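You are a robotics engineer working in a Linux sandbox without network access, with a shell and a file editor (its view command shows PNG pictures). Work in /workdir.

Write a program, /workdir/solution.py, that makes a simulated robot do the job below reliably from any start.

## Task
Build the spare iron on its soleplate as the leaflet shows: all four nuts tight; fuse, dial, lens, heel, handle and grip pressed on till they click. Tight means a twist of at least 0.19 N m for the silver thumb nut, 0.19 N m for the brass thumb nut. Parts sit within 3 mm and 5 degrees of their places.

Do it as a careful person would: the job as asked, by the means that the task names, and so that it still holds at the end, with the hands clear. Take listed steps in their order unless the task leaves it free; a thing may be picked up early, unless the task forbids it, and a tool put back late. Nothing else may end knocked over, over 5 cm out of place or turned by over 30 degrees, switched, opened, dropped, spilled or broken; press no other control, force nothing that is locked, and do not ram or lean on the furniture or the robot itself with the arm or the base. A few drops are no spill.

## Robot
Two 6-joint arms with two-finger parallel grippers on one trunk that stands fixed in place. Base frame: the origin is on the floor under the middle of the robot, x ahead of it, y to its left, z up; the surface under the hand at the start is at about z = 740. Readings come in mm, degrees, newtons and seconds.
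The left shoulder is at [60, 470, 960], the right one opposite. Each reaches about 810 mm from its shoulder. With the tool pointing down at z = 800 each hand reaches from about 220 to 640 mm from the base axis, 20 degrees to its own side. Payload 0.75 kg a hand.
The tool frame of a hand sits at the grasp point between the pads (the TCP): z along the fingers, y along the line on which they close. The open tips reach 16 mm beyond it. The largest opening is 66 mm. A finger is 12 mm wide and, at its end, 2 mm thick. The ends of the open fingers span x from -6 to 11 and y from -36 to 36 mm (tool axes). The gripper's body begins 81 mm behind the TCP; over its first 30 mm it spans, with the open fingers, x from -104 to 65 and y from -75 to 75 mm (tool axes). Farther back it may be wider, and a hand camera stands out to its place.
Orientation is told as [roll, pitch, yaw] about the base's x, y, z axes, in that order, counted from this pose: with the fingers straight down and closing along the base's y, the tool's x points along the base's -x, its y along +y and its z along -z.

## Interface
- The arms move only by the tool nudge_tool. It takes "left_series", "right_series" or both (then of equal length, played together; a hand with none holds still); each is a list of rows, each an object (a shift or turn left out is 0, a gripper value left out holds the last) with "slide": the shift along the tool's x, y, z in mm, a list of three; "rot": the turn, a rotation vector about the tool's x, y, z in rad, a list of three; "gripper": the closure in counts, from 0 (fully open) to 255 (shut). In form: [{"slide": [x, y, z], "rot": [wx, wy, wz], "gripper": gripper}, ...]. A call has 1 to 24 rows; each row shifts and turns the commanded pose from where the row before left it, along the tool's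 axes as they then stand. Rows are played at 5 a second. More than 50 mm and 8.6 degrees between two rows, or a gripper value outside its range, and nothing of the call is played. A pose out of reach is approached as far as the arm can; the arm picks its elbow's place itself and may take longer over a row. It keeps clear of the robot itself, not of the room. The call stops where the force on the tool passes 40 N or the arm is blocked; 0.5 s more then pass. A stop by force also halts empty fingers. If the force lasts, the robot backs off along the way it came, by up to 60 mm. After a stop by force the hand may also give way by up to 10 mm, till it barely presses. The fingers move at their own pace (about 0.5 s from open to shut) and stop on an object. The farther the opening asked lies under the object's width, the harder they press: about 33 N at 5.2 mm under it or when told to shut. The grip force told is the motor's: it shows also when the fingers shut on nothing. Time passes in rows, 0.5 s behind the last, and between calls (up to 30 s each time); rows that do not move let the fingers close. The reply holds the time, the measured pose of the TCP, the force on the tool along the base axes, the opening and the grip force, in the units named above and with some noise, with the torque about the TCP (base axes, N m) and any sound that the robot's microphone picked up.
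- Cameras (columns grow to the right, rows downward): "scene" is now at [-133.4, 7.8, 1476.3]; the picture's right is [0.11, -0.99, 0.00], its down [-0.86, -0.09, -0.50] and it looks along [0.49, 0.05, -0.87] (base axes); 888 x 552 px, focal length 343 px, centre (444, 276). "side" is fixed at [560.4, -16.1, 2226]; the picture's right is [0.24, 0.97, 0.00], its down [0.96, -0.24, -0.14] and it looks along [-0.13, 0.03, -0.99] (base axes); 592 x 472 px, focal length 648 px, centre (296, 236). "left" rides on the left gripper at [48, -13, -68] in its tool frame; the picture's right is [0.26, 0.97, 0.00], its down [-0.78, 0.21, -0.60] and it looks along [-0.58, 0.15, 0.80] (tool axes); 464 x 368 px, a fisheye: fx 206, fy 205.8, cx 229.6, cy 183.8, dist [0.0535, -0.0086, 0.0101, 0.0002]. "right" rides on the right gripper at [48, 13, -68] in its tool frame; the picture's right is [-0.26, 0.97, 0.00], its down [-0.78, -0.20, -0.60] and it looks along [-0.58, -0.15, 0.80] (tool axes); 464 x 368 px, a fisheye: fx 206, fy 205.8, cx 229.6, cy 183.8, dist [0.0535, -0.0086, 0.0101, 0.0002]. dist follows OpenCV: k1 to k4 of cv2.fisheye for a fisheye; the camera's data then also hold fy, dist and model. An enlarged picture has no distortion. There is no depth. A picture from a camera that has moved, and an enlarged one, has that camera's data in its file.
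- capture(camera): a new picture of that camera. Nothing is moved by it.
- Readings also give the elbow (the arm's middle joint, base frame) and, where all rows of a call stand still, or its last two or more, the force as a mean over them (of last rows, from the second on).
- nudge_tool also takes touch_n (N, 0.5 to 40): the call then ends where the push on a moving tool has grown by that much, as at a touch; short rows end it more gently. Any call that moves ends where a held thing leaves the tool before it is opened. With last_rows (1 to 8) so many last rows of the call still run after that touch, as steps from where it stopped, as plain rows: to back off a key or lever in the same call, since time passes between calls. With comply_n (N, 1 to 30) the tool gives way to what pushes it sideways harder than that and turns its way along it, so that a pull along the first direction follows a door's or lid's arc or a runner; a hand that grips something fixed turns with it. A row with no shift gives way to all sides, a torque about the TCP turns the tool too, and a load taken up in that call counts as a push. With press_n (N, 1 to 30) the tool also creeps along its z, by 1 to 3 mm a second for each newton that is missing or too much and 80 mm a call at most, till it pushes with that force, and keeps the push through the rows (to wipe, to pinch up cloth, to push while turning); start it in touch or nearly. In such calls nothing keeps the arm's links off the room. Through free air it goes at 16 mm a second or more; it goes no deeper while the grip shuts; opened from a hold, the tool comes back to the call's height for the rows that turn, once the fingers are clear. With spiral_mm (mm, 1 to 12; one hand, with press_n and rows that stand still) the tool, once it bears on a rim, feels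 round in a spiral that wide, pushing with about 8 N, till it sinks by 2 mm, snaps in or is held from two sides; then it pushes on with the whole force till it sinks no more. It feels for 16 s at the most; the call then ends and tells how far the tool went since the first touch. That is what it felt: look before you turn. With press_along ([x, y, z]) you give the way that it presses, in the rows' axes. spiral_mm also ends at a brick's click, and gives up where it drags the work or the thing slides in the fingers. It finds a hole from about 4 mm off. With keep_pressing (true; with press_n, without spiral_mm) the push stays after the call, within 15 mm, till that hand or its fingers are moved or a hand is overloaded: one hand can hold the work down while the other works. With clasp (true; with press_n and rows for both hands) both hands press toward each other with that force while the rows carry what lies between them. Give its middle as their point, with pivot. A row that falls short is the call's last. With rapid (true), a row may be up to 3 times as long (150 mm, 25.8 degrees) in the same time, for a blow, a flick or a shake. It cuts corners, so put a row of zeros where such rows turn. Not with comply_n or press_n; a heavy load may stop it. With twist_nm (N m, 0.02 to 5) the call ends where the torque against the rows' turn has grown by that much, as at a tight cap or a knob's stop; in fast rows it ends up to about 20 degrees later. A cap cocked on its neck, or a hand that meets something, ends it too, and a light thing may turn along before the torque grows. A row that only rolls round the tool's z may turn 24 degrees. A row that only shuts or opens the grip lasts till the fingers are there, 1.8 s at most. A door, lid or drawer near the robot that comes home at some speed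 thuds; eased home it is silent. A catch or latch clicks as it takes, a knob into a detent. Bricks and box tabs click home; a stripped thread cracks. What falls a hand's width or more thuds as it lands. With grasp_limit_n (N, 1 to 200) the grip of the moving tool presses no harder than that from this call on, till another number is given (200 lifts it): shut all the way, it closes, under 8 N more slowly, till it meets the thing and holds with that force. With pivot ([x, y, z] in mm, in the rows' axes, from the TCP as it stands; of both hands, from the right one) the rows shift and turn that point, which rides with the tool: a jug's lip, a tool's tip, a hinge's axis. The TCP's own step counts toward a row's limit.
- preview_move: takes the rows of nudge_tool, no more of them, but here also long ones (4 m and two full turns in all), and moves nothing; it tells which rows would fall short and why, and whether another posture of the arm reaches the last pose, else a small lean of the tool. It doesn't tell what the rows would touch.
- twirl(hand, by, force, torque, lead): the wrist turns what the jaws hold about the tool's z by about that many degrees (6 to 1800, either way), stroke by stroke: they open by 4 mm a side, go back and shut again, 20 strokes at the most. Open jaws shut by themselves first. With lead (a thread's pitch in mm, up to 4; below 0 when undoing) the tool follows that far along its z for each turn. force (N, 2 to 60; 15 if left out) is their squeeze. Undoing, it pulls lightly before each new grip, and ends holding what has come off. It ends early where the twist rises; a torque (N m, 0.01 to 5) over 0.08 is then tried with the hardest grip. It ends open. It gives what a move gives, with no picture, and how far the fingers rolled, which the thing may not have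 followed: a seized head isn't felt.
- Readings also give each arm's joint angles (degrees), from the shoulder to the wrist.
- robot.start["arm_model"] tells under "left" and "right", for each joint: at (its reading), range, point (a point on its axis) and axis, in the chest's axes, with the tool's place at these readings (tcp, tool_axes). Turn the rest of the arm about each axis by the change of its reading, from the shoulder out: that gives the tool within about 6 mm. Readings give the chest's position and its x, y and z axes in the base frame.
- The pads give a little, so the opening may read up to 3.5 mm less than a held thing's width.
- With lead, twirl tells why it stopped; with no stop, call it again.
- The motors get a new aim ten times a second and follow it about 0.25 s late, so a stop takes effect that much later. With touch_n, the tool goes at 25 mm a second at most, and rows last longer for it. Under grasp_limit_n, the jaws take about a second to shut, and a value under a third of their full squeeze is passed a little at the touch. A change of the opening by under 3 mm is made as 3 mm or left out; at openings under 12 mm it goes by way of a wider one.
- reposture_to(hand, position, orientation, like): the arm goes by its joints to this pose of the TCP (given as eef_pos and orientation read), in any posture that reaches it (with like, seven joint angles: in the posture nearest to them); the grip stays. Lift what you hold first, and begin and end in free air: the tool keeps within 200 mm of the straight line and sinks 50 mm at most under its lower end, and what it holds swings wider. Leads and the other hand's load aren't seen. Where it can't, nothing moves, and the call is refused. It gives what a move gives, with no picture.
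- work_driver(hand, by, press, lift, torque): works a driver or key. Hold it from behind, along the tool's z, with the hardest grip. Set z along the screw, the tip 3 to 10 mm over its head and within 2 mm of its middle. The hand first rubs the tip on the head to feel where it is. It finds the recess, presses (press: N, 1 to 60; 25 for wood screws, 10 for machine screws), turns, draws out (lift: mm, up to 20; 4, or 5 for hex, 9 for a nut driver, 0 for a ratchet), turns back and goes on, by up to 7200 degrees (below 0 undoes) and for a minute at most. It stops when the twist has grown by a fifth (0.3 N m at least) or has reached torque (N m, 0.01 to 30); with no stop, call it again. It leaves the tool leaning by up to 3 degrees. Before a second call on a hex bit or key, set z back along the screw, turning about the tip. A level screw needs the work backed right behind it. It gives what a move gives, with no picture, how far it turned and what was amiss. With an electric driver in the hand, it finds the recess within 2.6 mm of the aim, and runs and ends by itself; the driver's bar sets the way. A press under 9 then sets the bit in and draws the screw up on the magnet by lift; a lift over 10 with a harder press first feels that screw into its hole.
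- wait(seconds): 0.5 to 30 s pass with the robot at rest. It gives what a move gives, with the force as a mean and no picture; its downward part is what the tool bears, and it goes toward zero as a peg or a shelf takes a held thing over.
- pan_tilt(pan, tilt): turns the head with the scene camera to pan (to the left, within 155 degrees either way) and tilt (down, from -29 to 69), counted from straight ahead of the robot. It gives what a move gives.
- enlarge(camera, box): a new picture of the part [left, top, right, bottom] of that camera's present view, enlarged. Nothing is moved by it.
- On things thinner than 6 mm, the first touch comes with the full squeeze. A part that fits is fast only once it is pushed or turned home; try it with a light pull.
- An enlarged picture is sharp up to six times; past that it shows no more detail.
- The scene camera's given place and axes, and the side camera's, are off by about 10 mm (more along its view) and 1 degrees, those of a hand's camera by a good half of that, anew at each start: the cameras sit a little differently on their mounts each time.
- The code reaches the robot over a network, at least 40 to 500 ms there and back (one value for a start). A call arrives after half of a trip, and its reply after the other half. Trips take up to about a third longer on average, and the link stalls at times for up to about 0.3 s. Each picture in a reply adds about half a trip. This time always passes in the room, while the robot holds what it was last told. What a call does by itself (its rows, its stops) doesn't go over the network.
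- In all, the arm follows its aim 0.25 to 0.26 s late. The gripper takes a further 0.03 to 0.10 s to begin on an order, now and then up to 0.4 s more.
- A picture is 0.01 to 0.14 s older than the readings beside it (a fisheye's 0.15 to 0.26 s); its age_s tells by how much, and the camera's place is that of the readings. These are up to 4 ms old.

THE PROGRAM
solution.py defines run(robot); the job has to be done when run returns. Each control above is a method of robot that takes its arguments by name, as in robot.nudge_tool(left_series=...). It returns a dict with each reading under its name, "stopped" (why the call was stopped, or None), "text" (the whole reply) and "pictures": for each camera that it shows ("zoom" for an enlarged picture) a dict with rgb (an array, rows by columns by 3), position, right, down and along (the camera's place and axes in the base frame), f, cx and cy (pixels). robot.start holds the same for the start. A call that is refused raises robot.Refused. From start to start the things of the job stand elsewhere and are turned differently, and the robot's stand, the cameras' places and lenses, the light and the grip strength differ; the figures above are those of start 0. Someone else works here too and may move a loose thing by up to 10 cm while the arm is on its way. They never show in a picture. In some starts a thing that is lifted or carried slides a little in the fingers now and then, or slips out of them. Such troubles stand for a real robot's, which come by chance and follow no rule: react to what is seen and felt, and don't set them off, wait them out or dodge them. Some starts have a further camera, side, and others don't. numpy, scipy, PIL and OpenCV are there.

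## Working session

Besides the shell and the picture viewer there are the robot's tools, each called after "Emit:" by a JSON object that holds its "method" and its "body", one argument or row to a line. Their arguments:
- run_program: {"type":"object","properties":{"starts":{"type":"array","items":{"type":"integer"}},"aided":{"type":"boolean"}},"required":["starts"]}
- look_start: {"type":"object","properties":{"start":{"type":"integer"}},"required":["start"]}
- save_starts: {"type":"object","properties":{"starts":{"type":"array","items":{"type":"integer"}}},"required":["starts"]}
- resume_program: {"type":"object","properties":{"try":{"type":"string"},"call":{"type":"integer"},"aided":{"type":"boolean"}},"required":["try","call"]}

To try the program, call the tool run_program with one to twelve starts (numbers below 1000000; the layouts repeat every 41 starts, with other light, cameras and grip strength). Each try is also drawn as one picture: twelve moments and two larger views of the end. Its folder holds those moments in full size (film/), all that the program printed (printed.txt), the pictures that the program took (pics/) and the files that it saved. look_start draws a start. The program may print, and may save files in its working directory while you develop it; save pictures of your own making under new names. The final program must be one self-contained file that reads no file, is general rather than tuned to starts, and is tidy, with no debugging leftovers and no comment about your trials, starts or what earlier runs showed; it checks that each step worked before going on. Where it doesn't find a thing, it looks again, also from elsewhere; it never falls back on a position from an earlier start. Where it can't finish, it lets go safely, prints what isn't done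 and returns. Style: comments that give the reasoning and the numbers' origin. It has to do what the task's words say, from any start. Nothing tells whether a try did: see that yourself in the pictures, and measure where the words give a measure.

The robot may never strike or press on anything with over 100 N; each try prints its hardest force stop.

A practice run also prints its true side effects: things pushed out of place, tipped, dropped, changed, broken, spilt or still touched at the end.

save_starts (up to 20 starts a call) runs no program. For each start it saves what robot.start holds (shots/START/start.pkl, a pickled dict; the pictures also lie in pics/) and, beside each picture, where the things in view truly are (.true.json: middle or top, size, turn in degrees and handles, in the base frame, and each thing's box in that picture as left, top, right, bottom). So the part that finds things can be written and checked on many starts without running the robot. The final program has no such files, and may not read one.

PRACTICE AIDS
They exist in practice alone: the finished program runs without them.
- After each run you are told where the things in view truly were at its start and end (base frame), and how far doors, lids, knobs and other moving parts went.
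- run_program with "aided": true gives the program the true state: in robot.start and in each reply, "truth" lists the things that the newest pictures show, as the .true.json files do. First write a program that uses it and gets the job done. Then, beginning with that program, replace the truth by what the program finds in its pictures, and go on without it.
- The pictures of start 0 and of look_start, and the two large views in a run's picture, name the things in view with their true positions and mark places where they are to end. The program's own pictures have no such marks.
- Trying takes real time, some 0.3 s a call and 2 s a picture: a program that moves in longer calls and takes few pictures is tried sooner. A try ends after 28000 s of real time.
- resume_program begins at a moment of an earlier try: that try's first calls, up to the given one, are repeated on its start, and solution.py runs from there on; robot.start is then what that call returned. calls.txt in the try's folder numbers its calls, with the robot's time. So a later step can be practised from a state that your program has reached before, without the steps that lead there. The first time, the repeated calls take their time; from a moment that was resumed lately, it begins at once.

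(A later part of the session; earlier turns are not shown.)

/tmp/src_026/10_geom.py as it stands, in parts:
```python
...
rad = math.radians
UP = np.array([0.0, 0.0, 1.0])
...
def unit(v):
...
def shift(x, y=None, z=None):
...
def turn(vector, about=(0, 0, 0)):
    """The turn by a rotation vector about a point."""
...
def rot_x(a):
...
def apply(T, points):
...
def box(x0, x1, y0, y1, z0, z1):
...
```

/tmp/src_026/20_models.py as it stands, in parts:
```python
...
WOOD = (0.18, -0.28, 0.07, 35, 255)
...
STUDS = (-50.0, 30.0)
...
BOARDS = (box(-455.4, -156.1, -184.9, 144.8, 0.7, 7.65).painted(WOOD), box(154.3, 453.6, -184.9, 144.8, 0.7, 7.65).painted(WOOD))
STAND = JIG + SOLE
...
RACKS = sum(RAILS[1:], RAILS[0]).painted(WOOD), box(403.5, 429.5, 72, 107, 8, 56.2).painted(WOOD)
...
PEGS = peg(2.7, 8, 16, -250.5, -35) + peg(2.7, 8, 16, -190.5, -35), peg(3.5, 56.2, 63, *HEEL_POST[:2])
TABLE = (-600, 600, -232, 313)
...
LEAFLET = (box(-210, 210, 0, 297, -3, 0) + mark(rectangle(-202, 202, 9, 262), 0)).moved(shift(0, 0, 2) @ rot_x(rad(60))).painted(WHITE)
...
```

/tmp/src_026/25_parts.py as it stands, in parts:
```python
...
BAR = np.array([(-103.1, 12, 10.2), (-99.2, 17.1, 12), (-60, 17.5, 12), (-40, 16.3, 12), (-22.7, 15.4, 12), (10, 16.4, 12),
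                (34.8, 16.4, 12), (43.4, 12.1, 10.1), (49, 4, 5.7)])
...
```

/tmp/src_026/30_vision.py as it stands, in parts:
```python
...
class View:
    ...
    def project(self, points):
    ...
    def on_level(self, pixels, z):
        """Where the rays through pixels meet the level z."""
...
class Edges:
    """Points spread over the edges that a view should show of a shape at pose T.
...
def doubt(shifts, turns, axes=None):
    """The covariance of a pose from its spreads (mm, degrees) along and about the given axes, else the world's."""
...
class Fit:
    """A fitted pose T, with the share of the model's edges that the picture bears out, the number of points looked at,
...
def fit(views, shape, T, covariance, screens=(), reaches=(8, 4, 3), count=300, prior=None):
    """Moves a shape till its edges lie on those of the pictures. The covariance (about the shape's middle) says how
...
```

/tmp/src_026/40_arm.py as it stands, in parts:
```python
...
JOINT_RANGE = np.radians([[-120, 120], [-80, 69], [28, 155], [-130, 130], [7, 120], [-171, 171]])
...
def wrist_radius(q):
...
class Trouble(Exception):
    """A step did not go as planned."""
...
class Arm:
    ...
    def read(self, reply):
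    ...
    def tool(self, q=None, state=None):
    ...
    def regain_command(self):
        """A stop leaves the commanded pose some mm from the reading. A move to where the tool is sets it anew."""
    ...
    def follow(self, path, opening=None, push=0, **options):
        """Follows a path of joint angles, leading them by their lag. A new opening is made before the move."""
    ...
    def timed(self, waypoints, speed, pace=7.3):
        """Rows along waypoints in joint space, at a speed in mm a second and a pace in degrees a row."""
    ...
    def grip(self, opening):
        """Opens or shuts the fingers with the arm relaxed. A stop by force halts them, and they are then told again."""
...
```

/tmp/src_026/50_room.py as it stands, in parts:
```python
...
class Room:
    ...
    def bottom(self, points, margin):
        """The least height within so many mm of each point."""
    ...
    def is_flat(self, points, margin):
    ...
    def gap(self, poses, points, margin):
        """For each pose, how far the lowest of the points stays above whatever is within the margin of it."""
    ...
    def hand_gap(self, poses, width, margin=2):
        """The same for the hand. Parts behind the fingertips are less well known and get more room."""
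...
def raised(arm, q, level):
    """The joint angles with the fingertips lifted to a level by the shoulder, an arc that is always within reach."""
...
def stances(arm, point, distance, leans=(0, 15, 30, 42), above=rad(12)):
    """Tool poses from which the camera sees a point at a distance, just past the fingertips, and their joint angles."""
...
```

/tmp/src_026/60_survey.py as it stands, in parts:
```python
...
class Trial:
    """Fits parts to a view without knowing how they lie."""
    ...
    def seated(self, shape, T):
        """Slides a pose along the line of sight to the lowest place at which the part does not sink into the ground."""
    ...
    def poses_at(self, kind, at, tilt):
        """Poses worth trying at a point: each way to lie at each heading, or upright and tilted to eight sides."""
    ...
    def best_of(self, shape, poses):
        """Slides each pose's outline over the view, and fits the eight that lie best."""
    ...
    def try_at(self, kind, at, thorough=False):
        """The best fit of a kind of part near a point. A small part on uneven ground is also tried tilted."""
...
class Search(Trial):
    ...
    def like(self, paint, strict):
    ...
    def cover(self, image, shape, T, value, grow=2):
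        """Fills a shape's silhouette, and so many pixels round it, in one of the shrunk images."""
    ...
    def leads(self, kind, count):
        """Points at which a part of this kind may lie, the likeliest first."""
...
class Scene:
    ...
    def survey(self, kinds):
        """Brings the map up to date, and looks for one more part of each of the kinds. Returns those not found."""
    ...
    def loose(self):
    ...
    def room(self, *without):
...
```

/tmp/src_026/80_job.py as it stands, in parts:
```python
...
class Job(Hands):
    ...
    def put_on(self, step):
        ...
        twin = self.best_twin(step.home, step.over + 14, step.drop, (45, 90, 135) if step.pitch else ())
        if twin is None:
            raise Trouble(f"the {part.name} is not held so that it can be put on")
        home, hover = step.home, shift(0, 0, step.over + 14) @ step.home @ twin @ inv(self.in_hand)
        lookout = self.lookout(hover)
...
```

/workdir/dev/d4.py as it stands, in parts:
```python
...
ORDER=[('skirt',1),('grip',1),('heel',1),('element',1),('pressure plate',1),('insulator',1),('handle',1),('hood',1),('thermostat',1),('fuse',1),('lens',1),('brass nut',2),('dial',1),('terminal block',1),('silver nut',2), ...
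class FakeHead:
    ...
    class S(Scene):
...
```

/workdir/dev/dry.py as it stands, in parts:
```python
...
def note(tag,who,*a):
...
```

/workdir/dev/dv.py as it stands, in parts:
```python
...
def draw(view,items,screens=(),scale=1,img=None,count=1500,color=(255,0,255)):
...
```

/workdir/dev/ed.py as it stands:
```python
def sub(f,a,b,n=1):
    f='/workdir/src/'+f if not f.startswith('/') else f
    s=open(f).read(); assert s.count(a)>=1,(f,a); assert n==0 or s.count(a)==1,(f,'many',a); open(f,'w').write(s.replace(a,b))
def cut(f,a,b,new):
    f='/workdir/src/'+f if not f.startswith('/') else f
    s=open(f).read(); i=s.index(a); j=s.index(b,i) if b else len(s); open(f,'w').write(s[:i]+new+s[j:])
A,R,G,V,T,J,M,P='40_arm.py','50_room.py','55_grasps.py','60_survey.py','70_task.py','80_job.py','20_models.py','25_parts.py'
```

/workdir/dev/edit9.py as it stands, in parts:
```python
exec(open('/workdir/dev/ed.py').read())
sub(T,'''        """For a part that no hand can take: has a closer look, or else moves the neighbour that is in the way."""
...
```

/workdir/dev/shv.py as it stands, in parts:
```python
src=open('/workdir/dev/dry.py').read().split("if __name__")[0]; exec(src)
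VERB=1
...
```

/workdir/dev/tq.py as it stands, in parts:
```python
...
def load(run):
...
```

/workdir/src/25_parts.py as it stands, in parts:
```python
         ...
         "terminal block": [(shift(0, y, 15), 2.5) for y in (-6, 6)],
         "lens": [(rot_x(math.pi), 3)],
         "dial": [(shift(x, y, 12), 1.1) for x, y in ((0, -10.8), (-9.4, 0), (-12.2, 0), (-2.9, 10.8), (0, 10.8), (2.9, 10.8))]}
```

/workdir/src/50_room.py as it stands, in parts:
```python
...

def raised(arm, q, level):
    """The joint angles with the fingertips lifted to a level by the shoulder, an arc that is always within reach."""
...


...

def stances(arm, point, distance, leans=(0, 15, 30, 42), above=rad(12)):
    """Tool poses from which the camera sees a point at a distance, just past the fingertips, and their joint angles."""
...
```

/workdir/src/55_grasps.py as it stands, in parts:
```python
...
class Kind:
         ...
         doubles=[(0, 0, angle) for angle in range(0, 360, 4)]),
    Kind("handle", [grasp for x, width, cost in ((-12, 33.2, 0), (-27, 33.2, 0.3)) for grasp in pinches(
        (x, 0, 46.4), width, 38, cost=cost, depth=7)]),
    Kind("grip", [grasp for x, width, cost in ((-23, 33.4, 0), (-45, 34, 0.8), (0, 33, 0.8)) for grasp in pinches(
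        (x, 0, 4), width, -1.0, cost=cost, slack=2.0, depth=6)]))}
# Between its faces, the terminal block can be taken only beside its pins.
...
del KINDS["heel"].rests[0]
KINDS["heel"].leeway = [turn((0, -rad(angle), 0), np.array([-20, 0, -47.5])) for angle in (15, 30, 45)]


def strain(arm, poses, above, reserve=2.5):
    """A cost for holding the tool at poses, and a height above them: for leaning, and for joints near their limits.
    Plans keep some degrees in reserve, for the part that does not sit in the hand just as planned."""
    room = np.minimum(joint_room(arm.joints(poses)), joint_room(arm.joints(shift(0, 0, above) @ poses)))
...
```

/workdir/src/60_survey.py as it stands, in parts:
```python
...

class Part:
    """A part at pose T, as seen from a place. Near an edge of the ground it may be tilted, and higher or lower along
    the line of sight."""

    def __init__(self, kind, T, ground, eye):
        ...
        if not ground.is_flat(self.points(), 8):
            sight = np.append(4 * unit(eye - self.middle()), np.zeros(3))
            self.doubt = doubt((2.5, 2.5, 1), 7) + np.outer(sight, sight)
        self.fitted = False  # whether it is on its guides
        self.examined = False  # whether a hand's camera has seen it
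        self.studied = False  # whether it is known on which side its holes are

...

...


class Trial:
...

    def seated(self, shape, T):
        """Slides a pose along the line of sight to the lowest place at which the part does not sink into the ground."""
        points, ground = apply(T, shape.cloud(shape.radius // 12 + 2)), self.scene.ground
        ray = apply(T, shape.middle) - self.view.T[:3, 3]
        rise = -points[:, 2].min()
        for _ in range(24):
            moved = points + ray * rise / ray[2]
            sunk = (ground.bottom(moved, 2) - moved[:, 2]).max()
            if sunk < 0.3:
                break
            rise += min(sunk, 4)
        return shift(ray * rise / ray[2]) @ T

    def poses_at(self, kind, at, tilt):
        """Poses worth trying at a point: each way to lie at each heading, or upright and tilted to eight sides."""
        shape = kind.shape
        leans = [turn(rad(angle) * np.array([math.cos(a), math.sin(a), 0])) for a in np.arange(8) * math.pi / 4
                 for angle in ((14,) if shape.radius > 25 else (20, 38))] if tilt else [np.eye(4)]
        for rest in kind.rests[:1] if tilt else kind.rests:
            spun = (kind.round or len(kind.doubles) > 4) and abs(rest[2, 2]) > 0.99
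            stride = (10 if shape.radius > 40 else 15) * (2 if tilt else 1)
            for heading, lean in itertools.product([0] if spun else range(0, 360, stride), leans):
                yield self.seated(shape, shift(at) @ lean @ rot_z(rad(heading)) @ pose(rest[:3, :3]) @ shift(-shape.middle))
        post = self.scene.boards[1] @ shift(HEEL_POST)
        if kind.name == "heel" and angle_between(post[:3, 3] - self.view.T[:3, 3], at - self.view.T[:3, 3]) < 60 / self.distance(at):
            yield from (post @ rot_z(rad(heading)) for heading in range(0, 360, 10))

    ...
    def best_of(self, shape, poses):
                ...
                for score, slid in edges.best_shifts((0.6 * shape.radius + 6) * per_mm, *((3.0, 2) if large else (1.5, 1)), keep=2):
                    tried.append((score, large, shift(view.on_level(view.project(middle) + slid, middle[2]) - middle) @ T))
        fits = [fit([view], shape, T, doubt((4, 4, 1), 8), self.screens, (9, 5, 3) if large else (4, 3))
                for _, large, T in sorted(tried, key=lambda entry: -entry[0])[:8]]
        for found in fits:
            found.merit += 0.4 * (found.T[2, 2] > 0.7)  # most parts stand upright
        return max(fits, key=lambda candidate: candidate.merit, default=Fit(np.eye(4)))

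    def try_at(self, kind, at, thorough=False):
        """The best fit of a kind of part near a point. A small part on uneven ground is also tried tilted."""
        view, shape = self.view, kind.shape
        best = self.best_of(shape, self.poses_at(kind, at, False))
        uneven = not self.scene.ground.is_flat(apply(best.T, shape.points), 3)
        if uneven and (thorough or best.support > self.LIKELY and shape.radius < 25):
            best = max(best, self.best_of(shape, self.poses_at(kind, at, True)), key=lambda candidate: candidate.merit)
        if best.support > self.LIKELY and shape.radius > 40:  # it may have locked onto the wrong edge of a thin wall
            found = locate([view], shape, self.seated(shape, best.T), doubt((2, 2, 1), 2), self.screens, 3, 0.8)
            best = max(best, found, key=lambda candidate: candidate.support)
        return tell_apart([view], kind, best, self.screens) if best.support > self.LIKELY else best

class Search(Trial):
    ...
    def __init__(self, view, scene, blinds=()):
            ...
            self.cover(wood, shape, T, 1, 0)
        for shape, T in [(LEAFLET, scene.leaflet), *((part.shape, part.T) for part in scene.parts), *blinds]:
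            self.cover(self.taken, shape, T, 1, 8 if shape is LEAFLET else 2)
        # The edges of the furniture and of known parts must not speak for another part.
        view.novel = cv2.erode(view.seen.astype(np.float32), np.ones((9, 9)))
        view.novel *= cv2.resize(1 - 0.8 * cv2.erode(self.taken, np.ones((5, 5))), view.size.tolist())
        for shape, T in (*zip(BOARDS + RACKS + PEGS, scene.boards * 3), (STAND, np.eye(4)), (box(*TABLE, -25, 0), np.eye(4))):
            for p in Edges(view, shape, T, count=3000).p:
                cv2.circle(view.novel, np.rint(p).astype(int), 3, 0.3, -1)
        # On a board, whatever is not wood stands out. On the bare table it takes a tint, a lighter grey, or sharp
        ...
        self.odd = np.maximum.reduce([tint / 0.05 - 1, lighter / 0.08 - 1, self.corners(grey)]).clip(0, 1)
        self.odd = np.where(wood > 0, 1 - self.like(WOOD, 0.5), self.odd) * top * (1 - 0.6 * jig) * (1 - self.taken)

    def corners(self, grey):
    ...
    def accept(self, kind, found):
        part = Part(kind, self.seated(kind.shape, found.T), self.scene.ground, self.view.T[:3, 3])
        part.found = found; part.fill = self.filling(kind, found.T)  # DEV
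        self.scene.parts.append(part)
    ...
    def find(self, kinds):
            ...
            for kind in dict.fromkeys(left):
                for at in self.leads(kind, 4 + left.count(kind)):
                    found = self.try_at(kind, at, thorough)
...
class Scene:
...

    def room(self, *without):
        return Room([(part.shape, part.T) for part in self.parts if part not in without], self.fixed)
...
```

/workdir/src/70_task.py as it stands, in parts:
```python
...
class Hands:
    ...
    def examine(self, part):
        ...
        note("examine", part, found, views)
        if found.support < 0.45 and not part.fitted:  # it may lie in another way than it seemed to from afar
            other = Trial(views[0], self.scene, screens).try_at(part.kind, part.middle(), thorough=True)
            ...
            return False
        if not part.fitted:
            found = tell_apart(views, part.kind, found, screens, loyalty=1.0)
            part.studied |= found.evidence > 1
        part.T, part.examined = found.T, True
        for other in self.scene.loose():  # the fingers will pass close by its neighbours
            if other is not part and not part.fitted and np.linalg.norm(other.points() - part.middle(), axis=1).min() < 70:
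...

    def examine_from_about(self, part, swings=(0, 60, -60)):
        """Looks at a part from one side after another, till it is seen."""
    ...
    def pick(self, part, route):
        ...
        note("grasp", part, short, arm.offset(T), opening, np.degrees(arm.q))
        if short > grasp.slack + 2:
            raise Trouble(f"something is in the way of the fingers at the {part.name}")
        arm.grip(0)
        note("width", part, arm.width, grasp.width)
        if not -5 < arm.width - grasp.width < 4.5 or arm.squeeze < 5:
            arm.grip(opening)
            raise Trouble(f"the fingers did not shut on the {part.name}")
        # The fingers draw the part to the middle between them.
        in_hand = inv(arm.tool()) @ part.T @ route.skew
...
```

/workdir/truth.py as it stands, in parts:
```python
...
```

```bash
cd /workdir; grep -v " sight \| push \| hoist" runs/026_start37/notes.txt | awk '/STEP lens/{p=1} p' | cut -c1-130 | head -24; ls runs/026_start37/pics | tail -3; sed -n 36,60p src/30_vision.py | head -5
```

```text
#593 t865 l STEP lens 
#593 t865 l route lens 1.1 1 4 False
#598 t876 r examine lens [68] sup 0.00 n0 step [0. 0. 0.] [0. 0. 0.]
#598 t876 r trial lens [69] sup 0.00 n0 step [0. 0. 0.] [0. 0. 0.]
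#603 t888 r examine lens [70] sup 0.46 n164 step [-0.7 -1.3 -0. ] [ 0.  -0.2 -3.1]
#603 t888 r neighbour dial 0.8 157 [ 0.2 -0.9  0.3] [-0.2  0.2  0.7]
#603 t888 r route lens 1.1 1 4 False
#607 t892 r examine lens [71] sup 0.46 n164 step [-0.2  0.7  0.1] [-0.1 -0.1  3.2]
#607 t892 r neighbour dial 0.8 185 [-0.2  0.6 -0.1] [-0.1 -0.1 -0.3]
#616 t904 r grasp lens -0.1 [ 0.4  0.1 -0.1] 36.0 [ -19.    48.7   86.2   64.6   50.4 -123. ]
#617 t906 r width lens 15.2 14
#619 t907 r hold lens [72] sup 0.46 n107 step [-1.1  0.4 -1.6] [-3.6 -6.9 -1.9]
#624 t916 r hold lens [73] sup 0.50 n163 step [-0.2  0.2  0.3] [0.3 0.7 0. ]
#624 t916 r guide lens [74] sup 0.73 n368 step [-0.1  0.1 -0.4] [-0.  -0.  -0.2]
#629 t923 r entry lens 2.8 6.5 [-0.5 -0.7  2.8] 0.0
#631 t925 r seat lens 2.2 0.0 [-1.   1.2  2.2]
#643 t938 r examine lens [75] sup 0.03 n138 step [ 0.3  0.  -0.1] [-0.  0.  0.]
#647 t944 r examine lens [76] sup 0.01 n136 step [ 0.2 -0.4 -0.4] [-0. -0. -0.]
#651 t950 r examine lens [77] sup 0.03 n158 step [-0.1 -0.2 -0.2] [ 0. -0.  0.]
#655 t957 r examine lens [78] sup 0.03 n149 step [0.4 0.6 1.7] [-0.  0.  0.]
#659 t962 r examine lens [79] sup 0.01 n150 step [ 0.1 -0.3 -0.5] [ 0.  0. -0.]
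#659 t962 r TROUBLE lens the lens is not on its place
#673 t0 - survey  [] [] [ 0.  -0.2] [0.  0.1]
#673 t0 - route lens 5.2 1 44 [223.5 -60.   14.7]
997_left.png
999_zoom.json
999_zoom.png
    def __init__(self, picture, gains=None):
        self.rgb = np.ascontiguousarray(picture["rgb"][..., :3])
        u, _, vt = np.linalg.svd(np.column_stack([picture["right"], picture["down"], picture["along"]]))
        self.T = pose(u @ vt, picture["position"])
        self.f = np.array([picture["f"], picture.get("fy", picture["f"])], float)
```

```bash
cd /workdir; python3 - <<'E'
exec(open('dev/ed.py').read())
cut(R,'def raised(arm, q, level):','def stances(','''def raised(q, rise):
    """The joint angles with the hand lifted so many mm by the shoulder, on an arc that is always within reach."""
    q, angle = q.copy(), rise / np.maximum(wrist_radius(q), 250)
    q[..., 1] -= angle
    q[..., 4] += angle * np.cos(q[..., 3])
    return np.clip(q, *JOINT_RANGE.T)


def way_to(arm, goal, room, load, opening):
    """Joint angles on the way to a goal, over whatever is between. A load (its points, in the tool's axes) is carried
    no higher than it has to be, so that it would not fall far."""
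    way = np.linspace(arm.q, goal, len(arm.timed([arm.q, goal], 50)) + 1)  # about 10 mm apart
    apart = 10 * abs(np.subtract.outer(*[np.arange(len(way))] * 2))
    clearance, slope = (35, 0.6) if load is None else (22, 1.0)
    for attempt in range(5):
        poses = arm.tool(way)
        gaps, tips = room.hand_gap(poses, opening, 8), poses[:, :3, 3]
        if load is not None:
            gaps = np.minimum(gaps, room.gap(poses, load, 8))
        if not attempt:  # near its ends the way may come as close to things as the ends themselves do
            wanted = np.minimum(gaps[0] + 0.4 * apart[0], gaps[-1] + 0.4 * apart[-1]).clip(max=clearance)
        rises = (wanted - gaps).clip(0 if attempt or load is None else -150)
        way = raised(way, (tips[:, 2] + rises - slope * apart).max(1) - tips[:, 2])
    return [arm.q, *way, goal]


def travel(arm, goal, room, load=None, opening=None):
    """Goes by the joints to the goal's angles. With a heavy part, the shoulder can't keep up with more than 85 mm a second."""
    speed = 230 if load is None else 85 if arm.load > 5 else 140
    stopped = arm.follow(arm.timed(way_to(arm, goal, room, load, arm.width if opening is None else opening), speed), opening)
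    if stopped and "force" in stopped:
        raise Trouble(f"the arm was stopped on its way ({stopped})")
    if stopped or arm.adrift or abs(arm.q - goal).max() > rad(1.8):
        arm.regain_command()
        if arm.follow(arm.timed(way_to(arm, goal, room, load, arm.width), 75)):
            raise Trouble("the arm does not get to where it is sent")


''')
E
sed -n 1,200p dev/dry.py
```

```text
# kinematic dry run: perfect perception, no contacts
exec(open('/workdir/dev/dv.py').read())
import traceback
VERB=os.environ.get('V')
OUT=[]
def note(tag,who,*a):
    if a and isinstance(a[0],Fit): return
    l='t%.0f %s %s %s'%(R.clock,tag,getattr(who,'name',who),' '.join(('%.1f'%x if isinstance(x,(float,np.floating)) else str(np.round(x)) if isinstance(x,np.ndarray) else str(x)) for x in a))
    OUT.append((tag,who,a,l))
    if VERB: print(l)
class Fake:
    class Refused(Exception): pass
    def __init__(s):
        s.start=pickle.load(open('/workdir/shots/0/start.pkl','rb')); s.clock=0; s.r=dict(s.start); s.calls=0; s.low=1; s.width=0
    def reply(s,a,stopped=None):
        q=a.aim-Arm.lag(a.aim,a.moving)-a.give(a.aim,TIP)[0]*a.load; T=a.shoulder@forward(q)
        s.r[a.side+'_eef_pos']=T[:3,3]; s.r[a.side+'_orientation']=Rotation.from_matrix(T[:3,:3]@DOWN).as_euler('xyz',degrees=True)
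        s.r['stopped']=stopped; s.r['text']='snap'; s.calls+=1; return dict(s.r)
    def nudge_tool(s,**k):
        side='left' if 'left_series' in k else 'right'; a=J.arms[side=='right']; rows=k[side+'_series']; s.clock+=len(rows)*.2+.8
        if 'gripper' in rows[0]:
            g=rows[0]['gripper']; s.r[side+'_width']=66*(1-g/255) if g<255 else s.width; s.r[side+'_finger_force']=25*(g==255); s.clock+=.5
        return s.reply(a)
    def reposture_to(s,hand,**k):
        s.clock+=1.5; return s.reply(J.arms[hand=='right'])
_pl=Arm.place_by_joints
def pl(self,aim,**k): self.aim=aim; _pl(self,aim,**k)
Arm.place_by_joints=pl
Arm.zoom=lambda s,*a:None
_follow=Arm.follow
class DJ(Job):
    def views_of(s,*a): R.clock+=2; return []
    def examine(s,part): R.clock+=2; part.examined=True; return True
    def check_hold(s,*a,**k): s.held.T=s.active.tool()@s.in_hand
    def find_home(s,step,views,home): return step.home
    def look_round(s,kind=None,near=None):
        if kind: raise SystemError('look_for')
        return True
    def pick(s,part,route): R.width=route.grasp.width; return Job.pick(s,part,route)
    def release(s):
        p=s.held; Job.release(s)
        if p.fitted: p.T=shift(0,0,7 if s.step.pitch else 0)@s.step.home
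    def strokes(s,poses,height,pitch):
        t,_=Job.strokes(s,poses,height,pitch); return t,2*(height-t*pitch<0)
    def go(s,goal,opening=None):
        arm=s.active; load=None if s.held is None else apply(s.in_hand,s.held.shape.cloud(5.0)); room=s.scene.room(s.held)
        def fol(path,*a,**k):
            P=arm.tool(np.array([blendq for i in range(len(path)-1) for blendq in np.linspace(path[i],path[i+1],4)])) if len(path)>1 else arm.tool(np.array(path))
            g=room.hand_gap(P,arm.width if opening is None else opening,2).min(); gl=99 if load is None else room.gap(P,load,2).min()
            if min(g,gl)<2: note('CLOSE',getattr(s,'step',''),float(g),float(gl))
            return _follow(arm,path,*a,**k)
        arm.follow=fol
        try: Job.go(s,goal,opening)
        finally: del arm.follow
def setup(s):
    global R,J
    R=Fake(); J=DJ(R); parts,boards,leaf,base=pickle.load(open('/workdir/dev/sv_%s.pkl'%s,'rb'))
    sc=J.scene; sc.boards=boards; sc.leaflet=leaf; sc.map_heights()
    sc.parts=[Part(KINDS[n],T,sc.ground,np.array([0,-600,700])) for n,T in parts]; J.scene=sc
    for a in J.arms: a.start_up(); a.base=base; a.mount=camtool(a.side)
    return J
if __name__=='__main__':
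  for s in sys.argv[1:]:
    J=setup(s); t0=time.time(); res=[]
    for st in J.steps:
        OUT.clear(); J.step=st
        try: J.do(st)
        except (Trouble,SystemError) as e:
            res.append('%s FAIL(%s)'%(st.name,[l for t,w,a,l in OUT if t=='TROUBLE'][:1])); J.held=None
            p=st.part or [p for p in J.scene.forgotten if p.kind is st.kind][0]; st.part=p; p.T=st.home; p.fitted=True
            if p not in J.scene.parts: J.scene.parts.append(p)
            continue
        n=sum(t=='width' for t,w,a,l in OUT); cost=[a[0] for t,w,a,l in OUT if t=='route' and a]
        x=['x%d'%n]*(n>1)+['c%.1f'%cost[-1]]*int(cost[-1]>2.2)+['%s%d/%.0f'%(a[0][0],a[1],a[2]) for t,w,a,l in OUT if t=='arc']+[l.split(None,1)[1][:70] for t,w,a,l in OUT if t in('TROUBLE','CLOSE')][:2]
        if x: res.append(st.name[:6]+' '+' '.join(x))
    print(s,'jig',inv(J.arms[0].base)[:2,3].round(),'%.0fs %d calls cpu %.0f:'%(R.clock,R.calls,time.time()-t0),'; '.join(res),flush=True)
```

```bash
cd /workdir; export OMP_NUM_THREADS=1 OPENBLAS_NUM_THREADS=1; python3 - <<'E'
exec(open('dev/ed.py').read())
sub('/workdir/dev/dry.py',"            if min(g,gl)<2:","""            G_=room.hand_gap(P,arm.width if opening is None else opening,4); G_=G_ if load is None else np.minimum(G_,room.gap(P,load,4)); d=np.minimum(*[np.linalg.norm(P[:,:3,3]-P[e,:3,3],axis=1) for e in(0,-1)])
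            STAT.append((load is not None,G_[d>60].min() if (d>60).any() else np.nan,np.median(G_),len(path),np.degrees(abs(np.diff(path,2,axis=0)).max()) if len(path)>2 else 0))
            if min(g,gl)<2:""")
sub('/workdir/dev/dry.py',"OUT=[]\n","OUT=[]; STAT=[]\n")
open('/workdir/dev/dry.py','a').write("""  S_=np.array(STAT,float)
  for l in (0,1): print('load',l,'min gap',np.nanpercentile(S_[S_[:,0]==l,1],[0,2,10,50]),'median gap',np.percentile(S_[S_[:,0]==l,2],[10,50,90]),'rows',np.percentile(S_[S_[:,0]==l,3],[50,90]),'jerk',np.percentile(S_[S_[:,0]==l,4],[50,90,100]))
""")
E
(python3 dev/dry.py 0 3 12 19 > /tmp/d1.txt 2>&1 &  python3 dev/dry.py 35 24 30 37 > /tmp/d2.txt 2>&1; wait); cut -c1-330 /tmp/d1.txt /tmp/d2.txt
```

```text
0 jig [480.  39.] 1626s 655 calls cpu 13: silver l180/0; silver l125/20; brass  l180/0; brass  r125/34; heel x2 c2.6
3 jig [480.  39.] 1637s 658 calls cpu 13: silver l180/0; silver l125/20; brass  l180/0; brass  r125/34; heel x2
12 jig [480.  39.] 1637s 657 calls cpu 13: pressu c2.6; silver l180/0; silver l125/20; brass  l180/0; brass  r125/34; heel x2
19 jig [480. -61.] 1746s 690 calls cpu 14: pressu x2; silver l120/34; silver r180/0; brass  r135/27; brass  r180/0; heel x2 c2.3
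load 0 min gap [33.23 34.81 36.23 61.82] median gap [ 40.87  82.32 268.94] rows [17.  29.2] jerk [2.62 4.06 9.25]
load 1 min gap [15.69 18.31 20.22 21.96] median gap [22.   23.39 29.98] rows [17.  29.2] jerk [2.57 3.65 5.49]
35 jig [580.  89.] 1937s 798 calls cpu 17: pressu c4.6; silver l145/27; silver l70/27; skirt x2; hood x2; brass  x2 l145/27; brass  l100/35; heel x2; dial x2; handle c3.2
24 jig [530. -11.] 1850s 734 calls cpu 15: pressu c6.5; silver l115/27; silver r125/34; termin x2; brass  l125/34; brass  r125/34; heel x2 c2.9; lens x2
30 jig [479.  93.] 1873s 802 calls cpu 21: silver l180/0; silver l180/0; termin x2; skirt x2; hood x2; brass  l180/0; brass  l180/0; heel x7 TROUBLE heel the heel is not held so that it can be put on TROUBLE heel the heel is not held so that it can be put on; handle c2.8
37 jig [530. -11.] 1873s 737 calls cpu 16: pressu x2 c6.6; silver l115/27; silver r125/34; termin x2; fuse c4.1; brass  l125/34; brass  r125/34; heel x2 c2.9
load 0 min gap [29.75 32.02 35.26 73.35] median gap [ 36.81  97.1  262.07] rows [17. 32.] jerk [2.71 4.66 8.64]
load 1 min gap [15.33 17.65 19.86 21.94] median gap [22.   23.41 31.83] rows [17. 33.] jerk [2.42 3.77 6.58]
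```

```bash
cd /workdir; export OMP_NUM_THREADS=1 OPENBLAS_NUM_THREADS=1; python3 - <<'E'
exec(open('dev/ed.py').read())
sub(R,"(35, 0.6) if load is None else (22, 1.0)","(35, 0.6) if load is None else (23 + arm.load, 1.0)")

# --- rests and grasps for toppled parts
sub(G,'''    Kind("handle", [grasp for x, width, cost in ((-12, 33.2, 0), (-27, 33.2, 0.3)) for grasp in pinches(
        (x, 0, 46.4), width, 38, cost=cost, depth=7)]),
''','''    # The handle is taken by its bar or, once it has toppled, by a leg.
    Kind("handle", [grasp for x, cost in ((-12, 0), (-27, 0.3)) for grasp in pinches((x, 0, 46.4), 33.2, 38, cost=cost, depth=7)]
         + [grasp for x, cost in zip(STUDS, (1, 1.5))
            for grasp in pinches((x, 0, 8), 36.8, 1.5, 90, cost, leans=(62, 70, 80, 92, 104, 116, 128, 140, 152), slide=36)],
         rests=[on_side(0, angle) for angle in (92, -92, 160, -160)]),
''')
sub(G,'''        (x, 0, 4), width, -1.0, cost=cost, slack=2.0, depth=6)]))}''','''        (x, 0, 4), width, -1.0, cost=cost, slack=2.0, depth=6)], rests=[on_side(1, 180)], doubles=[(0, 0, 0), (180, 0, 0)]))}''')
sub(G,'''KINDS["heel"].leeway = [turn((0, -rad(angle), 0), np.array([-20, 0, -47.5])) for angle in (15, 30, 45)]
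''','''KINDS["heel"].leeway = [turn((0, -rad(angle), 0), np.array([-20, 0, -47.5])) for angle in (15, 30, 45)]
# The handle falls back onto its legs from up to 33 degrees. A grip that lies on its back is turned end over end.
KINDS["handle"].leeway = [turn((rad(angle), 0, 0), np.array([0, -18.7 * np.sign(angle), 0])) for angle in (12, -12, 20, -20)]
KINDS["grip"].take_lying(KINDS["grip"].rests[1], (-23, 0, 3), 33.4, 0)
KINDS["grip"].leeway = [turn((0, rad(angle), 0), np.array([BAR[-(angle > 0), 0], 0, 0])) for angle in (66, -66, 74, -74)]
''')
sub(P,'''         "lens": [(rot_x(math.pi), 3)],
''','''         "lens": [(rot_x(math.pi), 3)],
         "grip": [(shift(x, 0, 0) @ rot_x(math.pi), 3.3) for x in (-66.1, 18.9)],
''')

# --- the survey
sub(V,'''        self.examined = False  # whether a hand's camera has seen it
''','''        self.glimpsed = False  # whether some view has shown it fairly well
        self.examined = False  # whether a hand's camera has made sure of it
''')
cut(V,'    def seated(self, shape, T):','    def poses_at(','''    def seated(self, shape, T):
        """Slides a pose along the line of sight, from where that meets the ground, till the part no longer sinks into it."""
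        points, ground, middle = apply(T, shape.cloud(shape.radius // 12 + 2)), self.scene.ground, apply(T, shape.middle)
        ray = (middle - self.view.T[:3, 3]) / (middle - self.view.T[:3, 3])[2]
        sight = middle + np.outer(np.arange(130, -1, -2) - middle[2], ray)
        rise = max(sight[np.argmax(sight[:, 2] <= ground.bottom(sight, 6)), 2] - middle[2], -points[:, 2].min())
        for _ in range(24):
            moved = points + ray * rise
            sunk = (ground.bottom(moved, 2) - moved[:, 2]).max()
            if sunk < 0.3:
                break
            rise += min(sunk, 4)
        return shift(ray * rise) @ T

    def tipped(self, shape, T):
        """Lets a part that is seated on uneven ground tip, till it is held up from under its middle."""
        cloud, ray = shape.cloud(shape.radius // 12 + 2), apply(T, shape.middle) - self.view.T[:3, 3]
        for stride in np.geomspace(rad(6), rad(1), 16):
            points = apply(T, cloud)
            sunk, middle = self.scene.ground.bottom(points, 2) - points[:, 2], points.mean(0)
            held = np.average(points - middle, 0, np.exp((sunk - sunk.max()) / (0.3 * stride * shape.radius)))
            T = (shift(ray / ray[2] * np.clip(sunk.max(), -6, 6))
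                 @ turn(np.cross(held, UP) * stride / max(np.hypot(*held[:2]), 0.2 * shape.radius), middle) @ T)
        return T

''')
sub(V,'''            found.merit += 0.4 * (found.T[2, 2] > 0.7)  # most parts stand upright
        return max(fits, key=lambda candidate: candidate.merit, default=Fit(np.eye(4)))
''','''            found.merit += 0.4 * (found.T[2, 2] > 0.7)  # most parts stand upright
        return max((found for found in fits if found.count > 15 and not self.scene.buried(shape, found.T)),
                   key=lambda candidate: candidate.merit, default=Fit(np.eye(4)))
''')
sub(V,'''                    tried.append((score, large, shift(view.on_level(view.project(middle) + slid, middle[2]) - middle) @ T))
        fits = [fit([view], shape, T, doubt((4, 4, 1), 8), self.screens, (9, 5, 3) if large else (4, 3))
                for _, large, T in sorted(tried, key=lambda entry: -entry[0])[:8]]
''','''                    tried.append((score, large, shift(view.on_level(view.project(middle) + slid, middle[2]) - middle) @ T))
        fits = [fit([view], shape, self.seated(shape, T) if self.scene.buried(shape, T) else T, doubt((4, 4, 1), 8), self.screens,
                    (9, 5, 3) if large else (4, 3)) for _, large, T in sorted(tried, key=lambda entry: -entry[0])[:8]]
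''')
sub(V,'''        """The best fit of a kind of part near a point. A small part on uneven ground is also tried tilted."""
        view, shape = self.view, kind.shape
        best = self.best_of(shape, self.poses_at(kind, at, False))
        uneven = not self.scene.ground.is_flat(apply(best.T, shape.points), 3)
        if uneven and (thorough or best.support > self.LIKELY and shape.radius < 25):
            best = max(best, self.best_of(shape, self.poses_at(kind, at, True)), key=lambda candidate: candidate.merit)
''','''        """The best fit of a kind of part near a point. A small part on uneven ground is also tried tilted."""
        view, shape = self.view, kind.shape
        best = self.best_of(shape, self.poses_at(kind, at, False))
        uneven = not self.scene.ground.is_flat(apply(best.T, shape.points), 3)
        if uneven and (thorough or best.support > self.LIKELY and shape.radius < 25):
            best = max(best, self.best_of(shape, self.poses_at(kind, at, True)), key=lambda candidate: candidate.merit)
        if uneven and thorough and best.support < self.SURE:
            poses = self.poses_at(kind, apply(best.T, shape.middle) if best.support > 0.25 else at, False)
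            best = max(best, self.best_of(shape, (self.tipped(shape, T) for T in poses)), key=lambda candidate: candidate.merit)
''')
sub(V,'''        for shape, T in [(LEAFLET, scene.leaflet), *((part.shape, part.T) for part in scene.parts), *blinds]:
            self.cover(self.taken, shape, T, 1, 8 if shape is LEAFLET else 2)
''','''        for shape, T in [(LEAFLET, scene.leaflet), *((part.shape, part.T) for part in scene.loose()), *blinds]:
            self.cover(self.taken, shape, T, 1, 8 if shape is LEAFLET else 2)
''')
sub(V,'''        for shape, T in (*zip(BOARDS + RACKS + PEGS, scene.boards * 3), (STAND, np.eye(4)), (box(*TABLE, -25, 0), np.eye(4))):
            for p in Edges(view, shape, T, count=3000).p:
''','''        built = [(part.shape, part.T) for part in scene.parts if part.fitted]
        for shape, T in (*zip(BOARDS + RACKS + PEGS, scene.boards * 3), (STAND, np.eye(4)), (box(*TABLE, -25, 0), np.eye(4)), *built):
            for p in Edges(view, shape, T, built, 3000).p:
''')
sub(V,'''        self.odd = np.where(wood > 0, 1 - self.like(WOOD, 0.5), self.odd) * top * (1 - 0.6 * jig) * (1 - self.taken)
''','''        self.odd = np.where(wood > 0, 1 - self.like(WOOD, 0.5), self.odd) * (1 - 0.6 * jig)
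        # A part that was dropped may lie on the iron, even on something of its own colour.
        for shape, T in built:
            covered = np.zeros_like(top)
            self.cover(covered, shape, T, 1, 0)
            self.odd = np.where(covered > 0, 1 - 0.65 * self.like(shape.paints[0], 0.7), self.odd)
        self.odd *= top * (1 - self.taken)
''')
sub(V,'''        part.found = found; part.fill''','''        part.glimpsed = found.support > self.SURE
        part.found = found; part.fill''')
sub(V,"for at in self.leads(kind, 4 + left.count(kind)):","for at in self.leads(kind, left.count(kind) + (4 if len(kinds) > 3 else 7)):")
sub(V,'''    def room(self, *without):''','''    def buried(self, shape, T):
        """Whether so much of a part would be inside the ground that it can't be there."""
        points = apply(T, shape.cloud(shape.radius // 12 + 2))
        return (self.ground.bottom(points, 2) - points[:, 2] > 4).mean() > 0.3

    def room(self, *without):''')

# --- examine
cut(T,'        if found.support < 0.45 and not part.fitted:','        if not part.fitted:\n            found = tell_apart','''        # A right fit has a support of 0.5 to 0.9. A poorer one of a loose part has to agree with another view.
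        enough = 0.33 if part.fitted else 0.4 if part.glimpsed else 0.5
        if found.support < 0.58 and not part.fitted:  # it may lie in another way than it seemed to
            other = Trial(views[0], self.scene, screens).try_at(part.kind, part.middle(), thorough=True)
            note("trial", part, other, views)
            other = fit(views, part.shape, other.T, doubt(2, 4), screens)
            if other.count > 60 and other.support > found.support + 0.08:
                found, enough = other, 0.5
        if found.count < 50 or found.support < 0.33 or not part.fitted and self.scene.buried(part.shape, found.T):
            return False
        if found.support < enough:
            part.T, part.glimpsed = found.T, True
            part.doubt = doubt(1.5, 5) + along_sight(part.middle(), views[0].T[:3, 3], 5)
            return False
''')
sub(T,"        part.T, part.examined = found.T, True\n","        part.T, part.glimpsed, part.examined = found.T, True, True\n")
sub(V,'''            sight = np.append(4 * unit(eye - self.middle()), np.zeros(3))
            self.doubt = doubt((2.5, 2.5, 1), 7) + np.outer(sight, sight)
''','''            self.doubt = doubt((2.5, 2.5, 1), 7) + along_sight(self.middle(), eye, 4)
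''')
sub(V,'''class Part:
''','''def along_sight(point, eye, spread):
    """The covariance of a pose that is uncertain along the line of sight."""
    sight = np.append(spread * unit(eye - point), np.zeros(3))
    return np.outer(sight, sight)


class Part:
''')
sub(T,"    def examine_from_about(self, part, swings=(0, 60, -60)):","    def examine_from_about(self, part, swings=(0, 60, -60, 25)):")
# --- failed grasps get dearer
sub(T,'''        if short > grasp.slack + 2:
            raise Trouble(f"something''','''        if short > grasp.slack + 2:
            self.tried += [T] * 2
            raise Trouble(f"something''')
sub(T,'''            arm.grip(opening)
            raise Trouble(f"the fingers did not''','''            arm.grip(opening)
            self.tried += [T] * 2
            raise Trouble(f"the fingers did not''')
sub(J,'''        if twin is None:
            raise Trouble(f"the {part.name} is not held''','''        if twin is None:
            self.tried += self.tried[-1:] * 2
            raise Trouble(f"the {part.name} is not held''')
E
grep -n "def screened" -A16 src/30_vision.py; ls dev/*.py | xargs grep -l "sv_%" | head
```

```text
141:def screened(view, P, screens):
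142-    """Which of the points (camera's axes) are hidden by one of the screens, which are (shape, pose) pairs."""
143-    out = np.zeros(len(P), bool)
144-    d, to_camera = unit(P), inv(view.T)
145-    for screen, S in screens:
146-        D = to_camera @ S
147-        middle = apply(D, screen.middle)
148-        near = ~out & (np.linalg.norm(middle - d * np.maximum(d @ middle, 0)[:, None], axis=1) < screen.radius)
149-        if near.any():
150-            out[near] = hidden(P[near], apply(D, screen.triangles), 0.7)
151-    return out
152-
153-
154-class Edges:
155-    """Points spread over the edges that a view should show of a shape at pose T.
156-
157-    X holds them in the shape's axes and p in pixels. The normals lie in the picture and point out of an outline.
dev/d4.py
dev/d6.py
dev/dry.py
dev/f2.py
```

```bash
cd /workdir; cat dev/f2.py; echo ------; cat dev/d6.py | head -50; cat dev/stub.py | head -40
```

```text
__name__='x'; exec(open('/workdir/dev/d4.py').read())
ims=[]
for a in sys.argv[2:]:
    s,n=a.split(':'); sc=offline(s,[]); parts=pickle.load(open('/workdir/dev/sv_%s.pkl'%s,'rb'))[0]
    for m,T in parts:
        if m!=n: continue
        p=sc.view.project(apply(T,SHAPES[n].middle)).astype(int); r=int(SHAPES[n].radius*1.7+12)
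        big=draw(sc.view,[(SHAPES[n],T)],scale=3,count=250)[3*(p[1]-r):3*(p[1]+r),3*(p[0]-r):3*(p[0]+r)]
        big=cv2.resize(big,(300,300))
        t=[t for t in things(int(s)) if NAMES[t['name']]==n]
        cv2.putText(big,'%s true %s fit %.0f'%(s,[(x['yaw']+90,x['tilt']) for x in t],np.degrees(np.arctan2(T[1,0],T[0,0]))),(3,15),0,.45,(0,0,255),1)
        cv2.putText(big,'ev %.1f'%spot_evidence([sc.view],KINDS[n],T,[]),(3,35),0,.45,(0,0,255),1); ims.append(big)
mont(ims,6,'/workdir/pics/%s.png'%sys.argv[1])
------
__name__='x'; exec(open('/workdir/dev/d4.py').read())
ims=[]
for s,n in [a.split(':') for a in sys.argv[2:]]:
    sc=offline(s,[]); parts=pickle.load(open('/workdir/dev/sv_%s.pkl'%s,'rb'))[0]
    sc.parts=[Part(KINDS[m],T,sc.ground) for m,T in parts if m!=n]
    S=Search(sc.view,sc); k=KINDS[n]; img=(S.odd*255).astype(np.uint8); img=np.dstack([img]*3)//2+sc.view.rgb[::2,::2]//2
    for i,p in enumerate(S.leads(k,6)):
        f=S.try_at(k,p); print(s,n,i,sc.view.on_level(p,15)[:2].round(),'%.2f n%d'%(f.support,f.count),apply(f.T,k.shape.middle).round(),f.T[2,:3])
        cv2.putText(img,str(i),(p/2).astype(int),0,.5,(255,0,0),2); cv2.circle(img,(p/2).astype(int),2,(0,255,0),-1)
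    ims.append(img)
Image.fromarray(np.vstack([np.hstack(ims[i:i+2]) for i in range(0,len(ims),2)])).save('/workdir/pics/%s.png'%sys.argv[1])
class Missing(Trouble): pass
class Part:
    def __init__(self, kind, T):
        self.kind, self.name, self.shape, self.T, self.doubt = kind, kind.name, kind.shape, T, doubt((2.5,2.5,.6),(1.5,1.5,4))
    def points(self): return apply(self.T, self.shape.points)
START0={'element':(-360.7,-78,16,0),'insulator':(-360.9,9.6,16,0),'grip':(-345.3,-155,16,0),'heel':(419.2,89.4,56.2,0),'hood':(267.7,-56,8,0),'skirt':(268.2,79.8,8,0)}
class Scene:
    def __init__(self, head):
        self.head=head; head.find_bench(); self.bench=BENCH
        self.ground=Room([(s,np.eye(4)) for s in (JIG,SOLE,*BOARDS,*RACKS,box(-215,225,168,330,0,270),box(-700,700,313,480,0,150))])
        self.parts=[Part(KINDS[n],T) for n,T in pickle.load(open('/workdir/dev/start0_parts.pkl','rb'))]
    def room(self,without=None): return Room([(p.shape,p.T) for p in self.parts if p is not without],self.ground)
    def screens(self,without=None): return [(p.shape,p.T) for p in self.parts if p is not without]+[(r,np.eye(4)) for r in RACKS]
```

```bash
cd /workdir; cat dev/d4.py; mkdir -p /tmp/sv_old; cp dev/sv_*.pkl /tmp/sv_old/
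```

```text
exec(open('/workdir/dev/dv.py').read())
from truth import things
import resource
NAMES={'brown heating element':'element','white insulating plate':'insulator','black pressure plate':'pressure plate','white spacer':'spacer','blue thermostat':'thermostat','white terminal block':'terminal block','teal skirt':'skirt','cream hood':'hood','silver thumb nut':'silver nut','red fuse':'fuse','brass thumb nut':'brass nut','heat dial':'dial','orange lamp lens':'lens'}
ORDER=[('skirt',1),('grip',1),('heel',1),('element',1),('pressure plate',1),('insulator',1),('handle',1),('hood',1),('thermostat',1),('fuse',1),('lens',1),('brass nut',2),('dial',1),('terminal block',1),('silver nut',2),('spacer',2)]
class FakeHead:
    def __init__(s,L):
        s.wide=L[0]['v']; s.base=L[0]['base']; s.tiles=[e['v'] for e in L if e['tag'].startswith('tile')]
        for v in s.tiles: v.T=s.wide.T
    def find_bench(s): pass
def logof(s):
    return [os.path.basename(os.path.dirname(f)) for f in sorted(glob.glob('/workdir/runs/0*_start%s/log.pkl'%s)) if os.path.basename(os.path.dirname(f))>='011' and os.path.getsize(f)>2e6][0]
def offline(s,kinds=None):
    L=loadlog(logof(s)); h=FakeHead(L)
    class S(Scene):
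        def overview(s,low,high): s.view=plan_view(h.tiles,low,high); return s.view
    return S(h,[KINDS[n] for n,c in ORDER for _ in range(c)] if kinds is None else kinds)
def compare(s,sc):
    th=things(int(s)%41); out=[]
    # bench->base from the truth by least squares
    P=[(p,apply(inv(sc.head.base),p.middle())) for p in sc.parts]
    pairs=[]
    for t in th:
        c=[(np.linalg.norm(m-t['centre']),i) for i,(p,m) in enumerate(P) if p.name==NAMES[t['name']]]
        if c: pairs.append((t,*P[min(c)[1]]))
    A=np.array([m for t,p,m in pairs]); B=np.array([t['centre'] for t,p,m in pairs]); w=np.ones(len(A),bool)
    for lim in (40,15,6,4):
        a=(A[:,0]+1j*A[:,1]); b=(B[:,0]+1j*B[:,1]); r=((b[w]-b[w].mean())*np.conj(a[w]-a[w].mean())).sum(); r/=abs(r); c=(a-a[w].mean())*r+b[w].mean(); w=abs(c-b)<max(lim,np.median(abs(c-b))*1.5)
    off=np.degrees(np.angle(r))
    for (t,p,m),cc in zip(pairs,c):
        d=np.array([cc.real,cc.imag,m[2]])-t['centre']; tilt=np.degrees(np.arccos(np.clip(p.T[2,2],-1,1))); dt=tilt-t['tilt']
        if len(p.kind.twins)==48: dt=min(tilt,180-tilt)-min(t['tilt'],180-t['tilt'])
        yaw=np.degrees(np.arctan2(p.T[1,0],p.T[0,0]))-90; per=360 if len(p.kind.twins)==1 else 180
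        dy=0 if p.kind.round or t['tilt']>60 else (yaw-t['yaw']+per/2)%per-per/2
        if np.linalg.norm(d)>4.5 or abs(dt)>7 or abs(dy)>6: out.append('%s d%s tilt %.0f/%d dyaw %.0f'%(p.name,d.round(),tilt,t['tilt'],dy))
    return off.round(1),out
if __name__=='__main__':
  for s in sys.argv[1:]:
    t=time.time(); sc=offline(s)
    print('start',s,'%.0fs'%(time.time()-t),resource.getrusage(0).ru_maxrss//1024,'MISSING' if sc.unseen else '',[k.name for k in sc.unseen],'low:',' '.join('%s %.2f/%.2f'%(p.name[:5],p.found.support,p.fill) for p in sc.parts if p.found.support<.57 or p.fill<.5),*compare(s,sc),flush=True)
    img=draw(sc.view,[(p.shape,p.T) for p in sc.parts]+[(LEAFLET,sc.leaflet)]+list(zip(RACKS,sc.boards)),count=700); img=draw(sc.view,[(sc.bench,np.eye(4))],sc.screens(),img=img,color=(255,0,0),count=3000)
    Image.fromarray(img).save('/workdir/pics/sv_%s.png'%s)
    pickle.dump(([(p.name,p.T) for p in sc.parts],sc.boards,sc.leaflet,sc.head.base),open('/workdir/dev/sv_%s.pkl'%s,'wb'))
```

```bash
cd /workdir; export OMP_NUM_THREADS=1 OPENBLAS_NUM_THREADS=1; python3 - <<'E'
exec(open('dev/ed.py').read())
f='/workdir/dev/d4.py'
sub(f,"    return S(h,[KINDS[n] for n,c in ORDER for _ in range(c)] if kinds is None else kinds)","    sc=S(h); sc.unseen=sc.survey([KINDS[n] for n,c in ORDER for _ in range(c)] if kinds is None else kinds); return sc")
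sub(f,"from truth import things\n","from truth import things\ndef note(*a): pass\n")
cut(f,"    img=draw(sc.view",None,'''    old=pickle.load(open('/workdir/dev/sv_%s.pkl'%s,'rb'))[0]
    for p in sc.parts:
        if p.name in('handle','grip','heel'):
            T=[T for n,T in old if n==p.name][0]; d=np.linalg.norm(p.middle()-apply(T,p.shape.middle)); a=skew_between(T,p.T)
            if d>3 or a>5: print('    DIFF',p.name,'%.0f mm %.0f deg'%(d,a),'%.2f'%p.found.support,flush=True)
''')
E
(python3 dev/d4.py $(seq 0 2 39) > /tmp/s1.txt 2>&1 &  python3 dev/d4.py $(seq 1 2 39) > /tmp/s2.txt 2>&1 &) ; sleep 100; cat /tmp/s1.txt /tmp/s2.txt | cut -c1-250
```

```text
start 0 12s 501  [] low: dial 0.82/0.47 -0.2 []
start 2 12s 501  [] low: dial 0.82/0.47 0.1 ['lens d[ 6. -4. -7.] tilt 1/0 dyaw 0']
start 4 13s 501  [] low: dial 0.84/0.47 -0.1 []
start 6 11s 501  [] low:  -0.1 ['spacer d[-2.  1.  3.] tilt 78/90 dyaw 0']
start 8 12s 517  [] low: dial 0.82/0.47 silve 0.72/0.44 brass 0.77/0.40 0.1 ['terminal block d[-1.  1.  1.] tilt 9/0 dyaw 0']
start 10 12s 534  [] low:  0.6 []
start 12 11s 551  [] low: dial 0.81/0.48 0.9 []
start 14 13s 585  [] low:  -0.7 []
start 1 11s 345  [] low: dial 0.81/0.48 -0.6 []
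start 3 15s 415  [] low:  -0.5 []
start 5 14s 461  [] low: silve 0.75/0.42 -0.2 ['terminal block d[-1. -1.  1.] tilt 7/0 dyaw -0', 'lens d[ 4. -4. -7.] tilt 2/0 dyaw 0']
start 7 16s 495  [] low:  0.0 ['lens d[-0.  1.  2.] tilt 14/0 dyaw 0']
    DIFF grip 6 mm 2 deg 0.84
    DIFF handle 5 mm 1 deg 0.66
start 9 11s 528  [] low: silve 0.63/0.30 0.2 []
start 11 12s 562  [] low: dial 0.80/0.46 silve 0.76/0.47 1.0 []
    DIFF heel 3 mm 1 deg 0.74
start 13 12s 562  [] low:  -1.2 []
```

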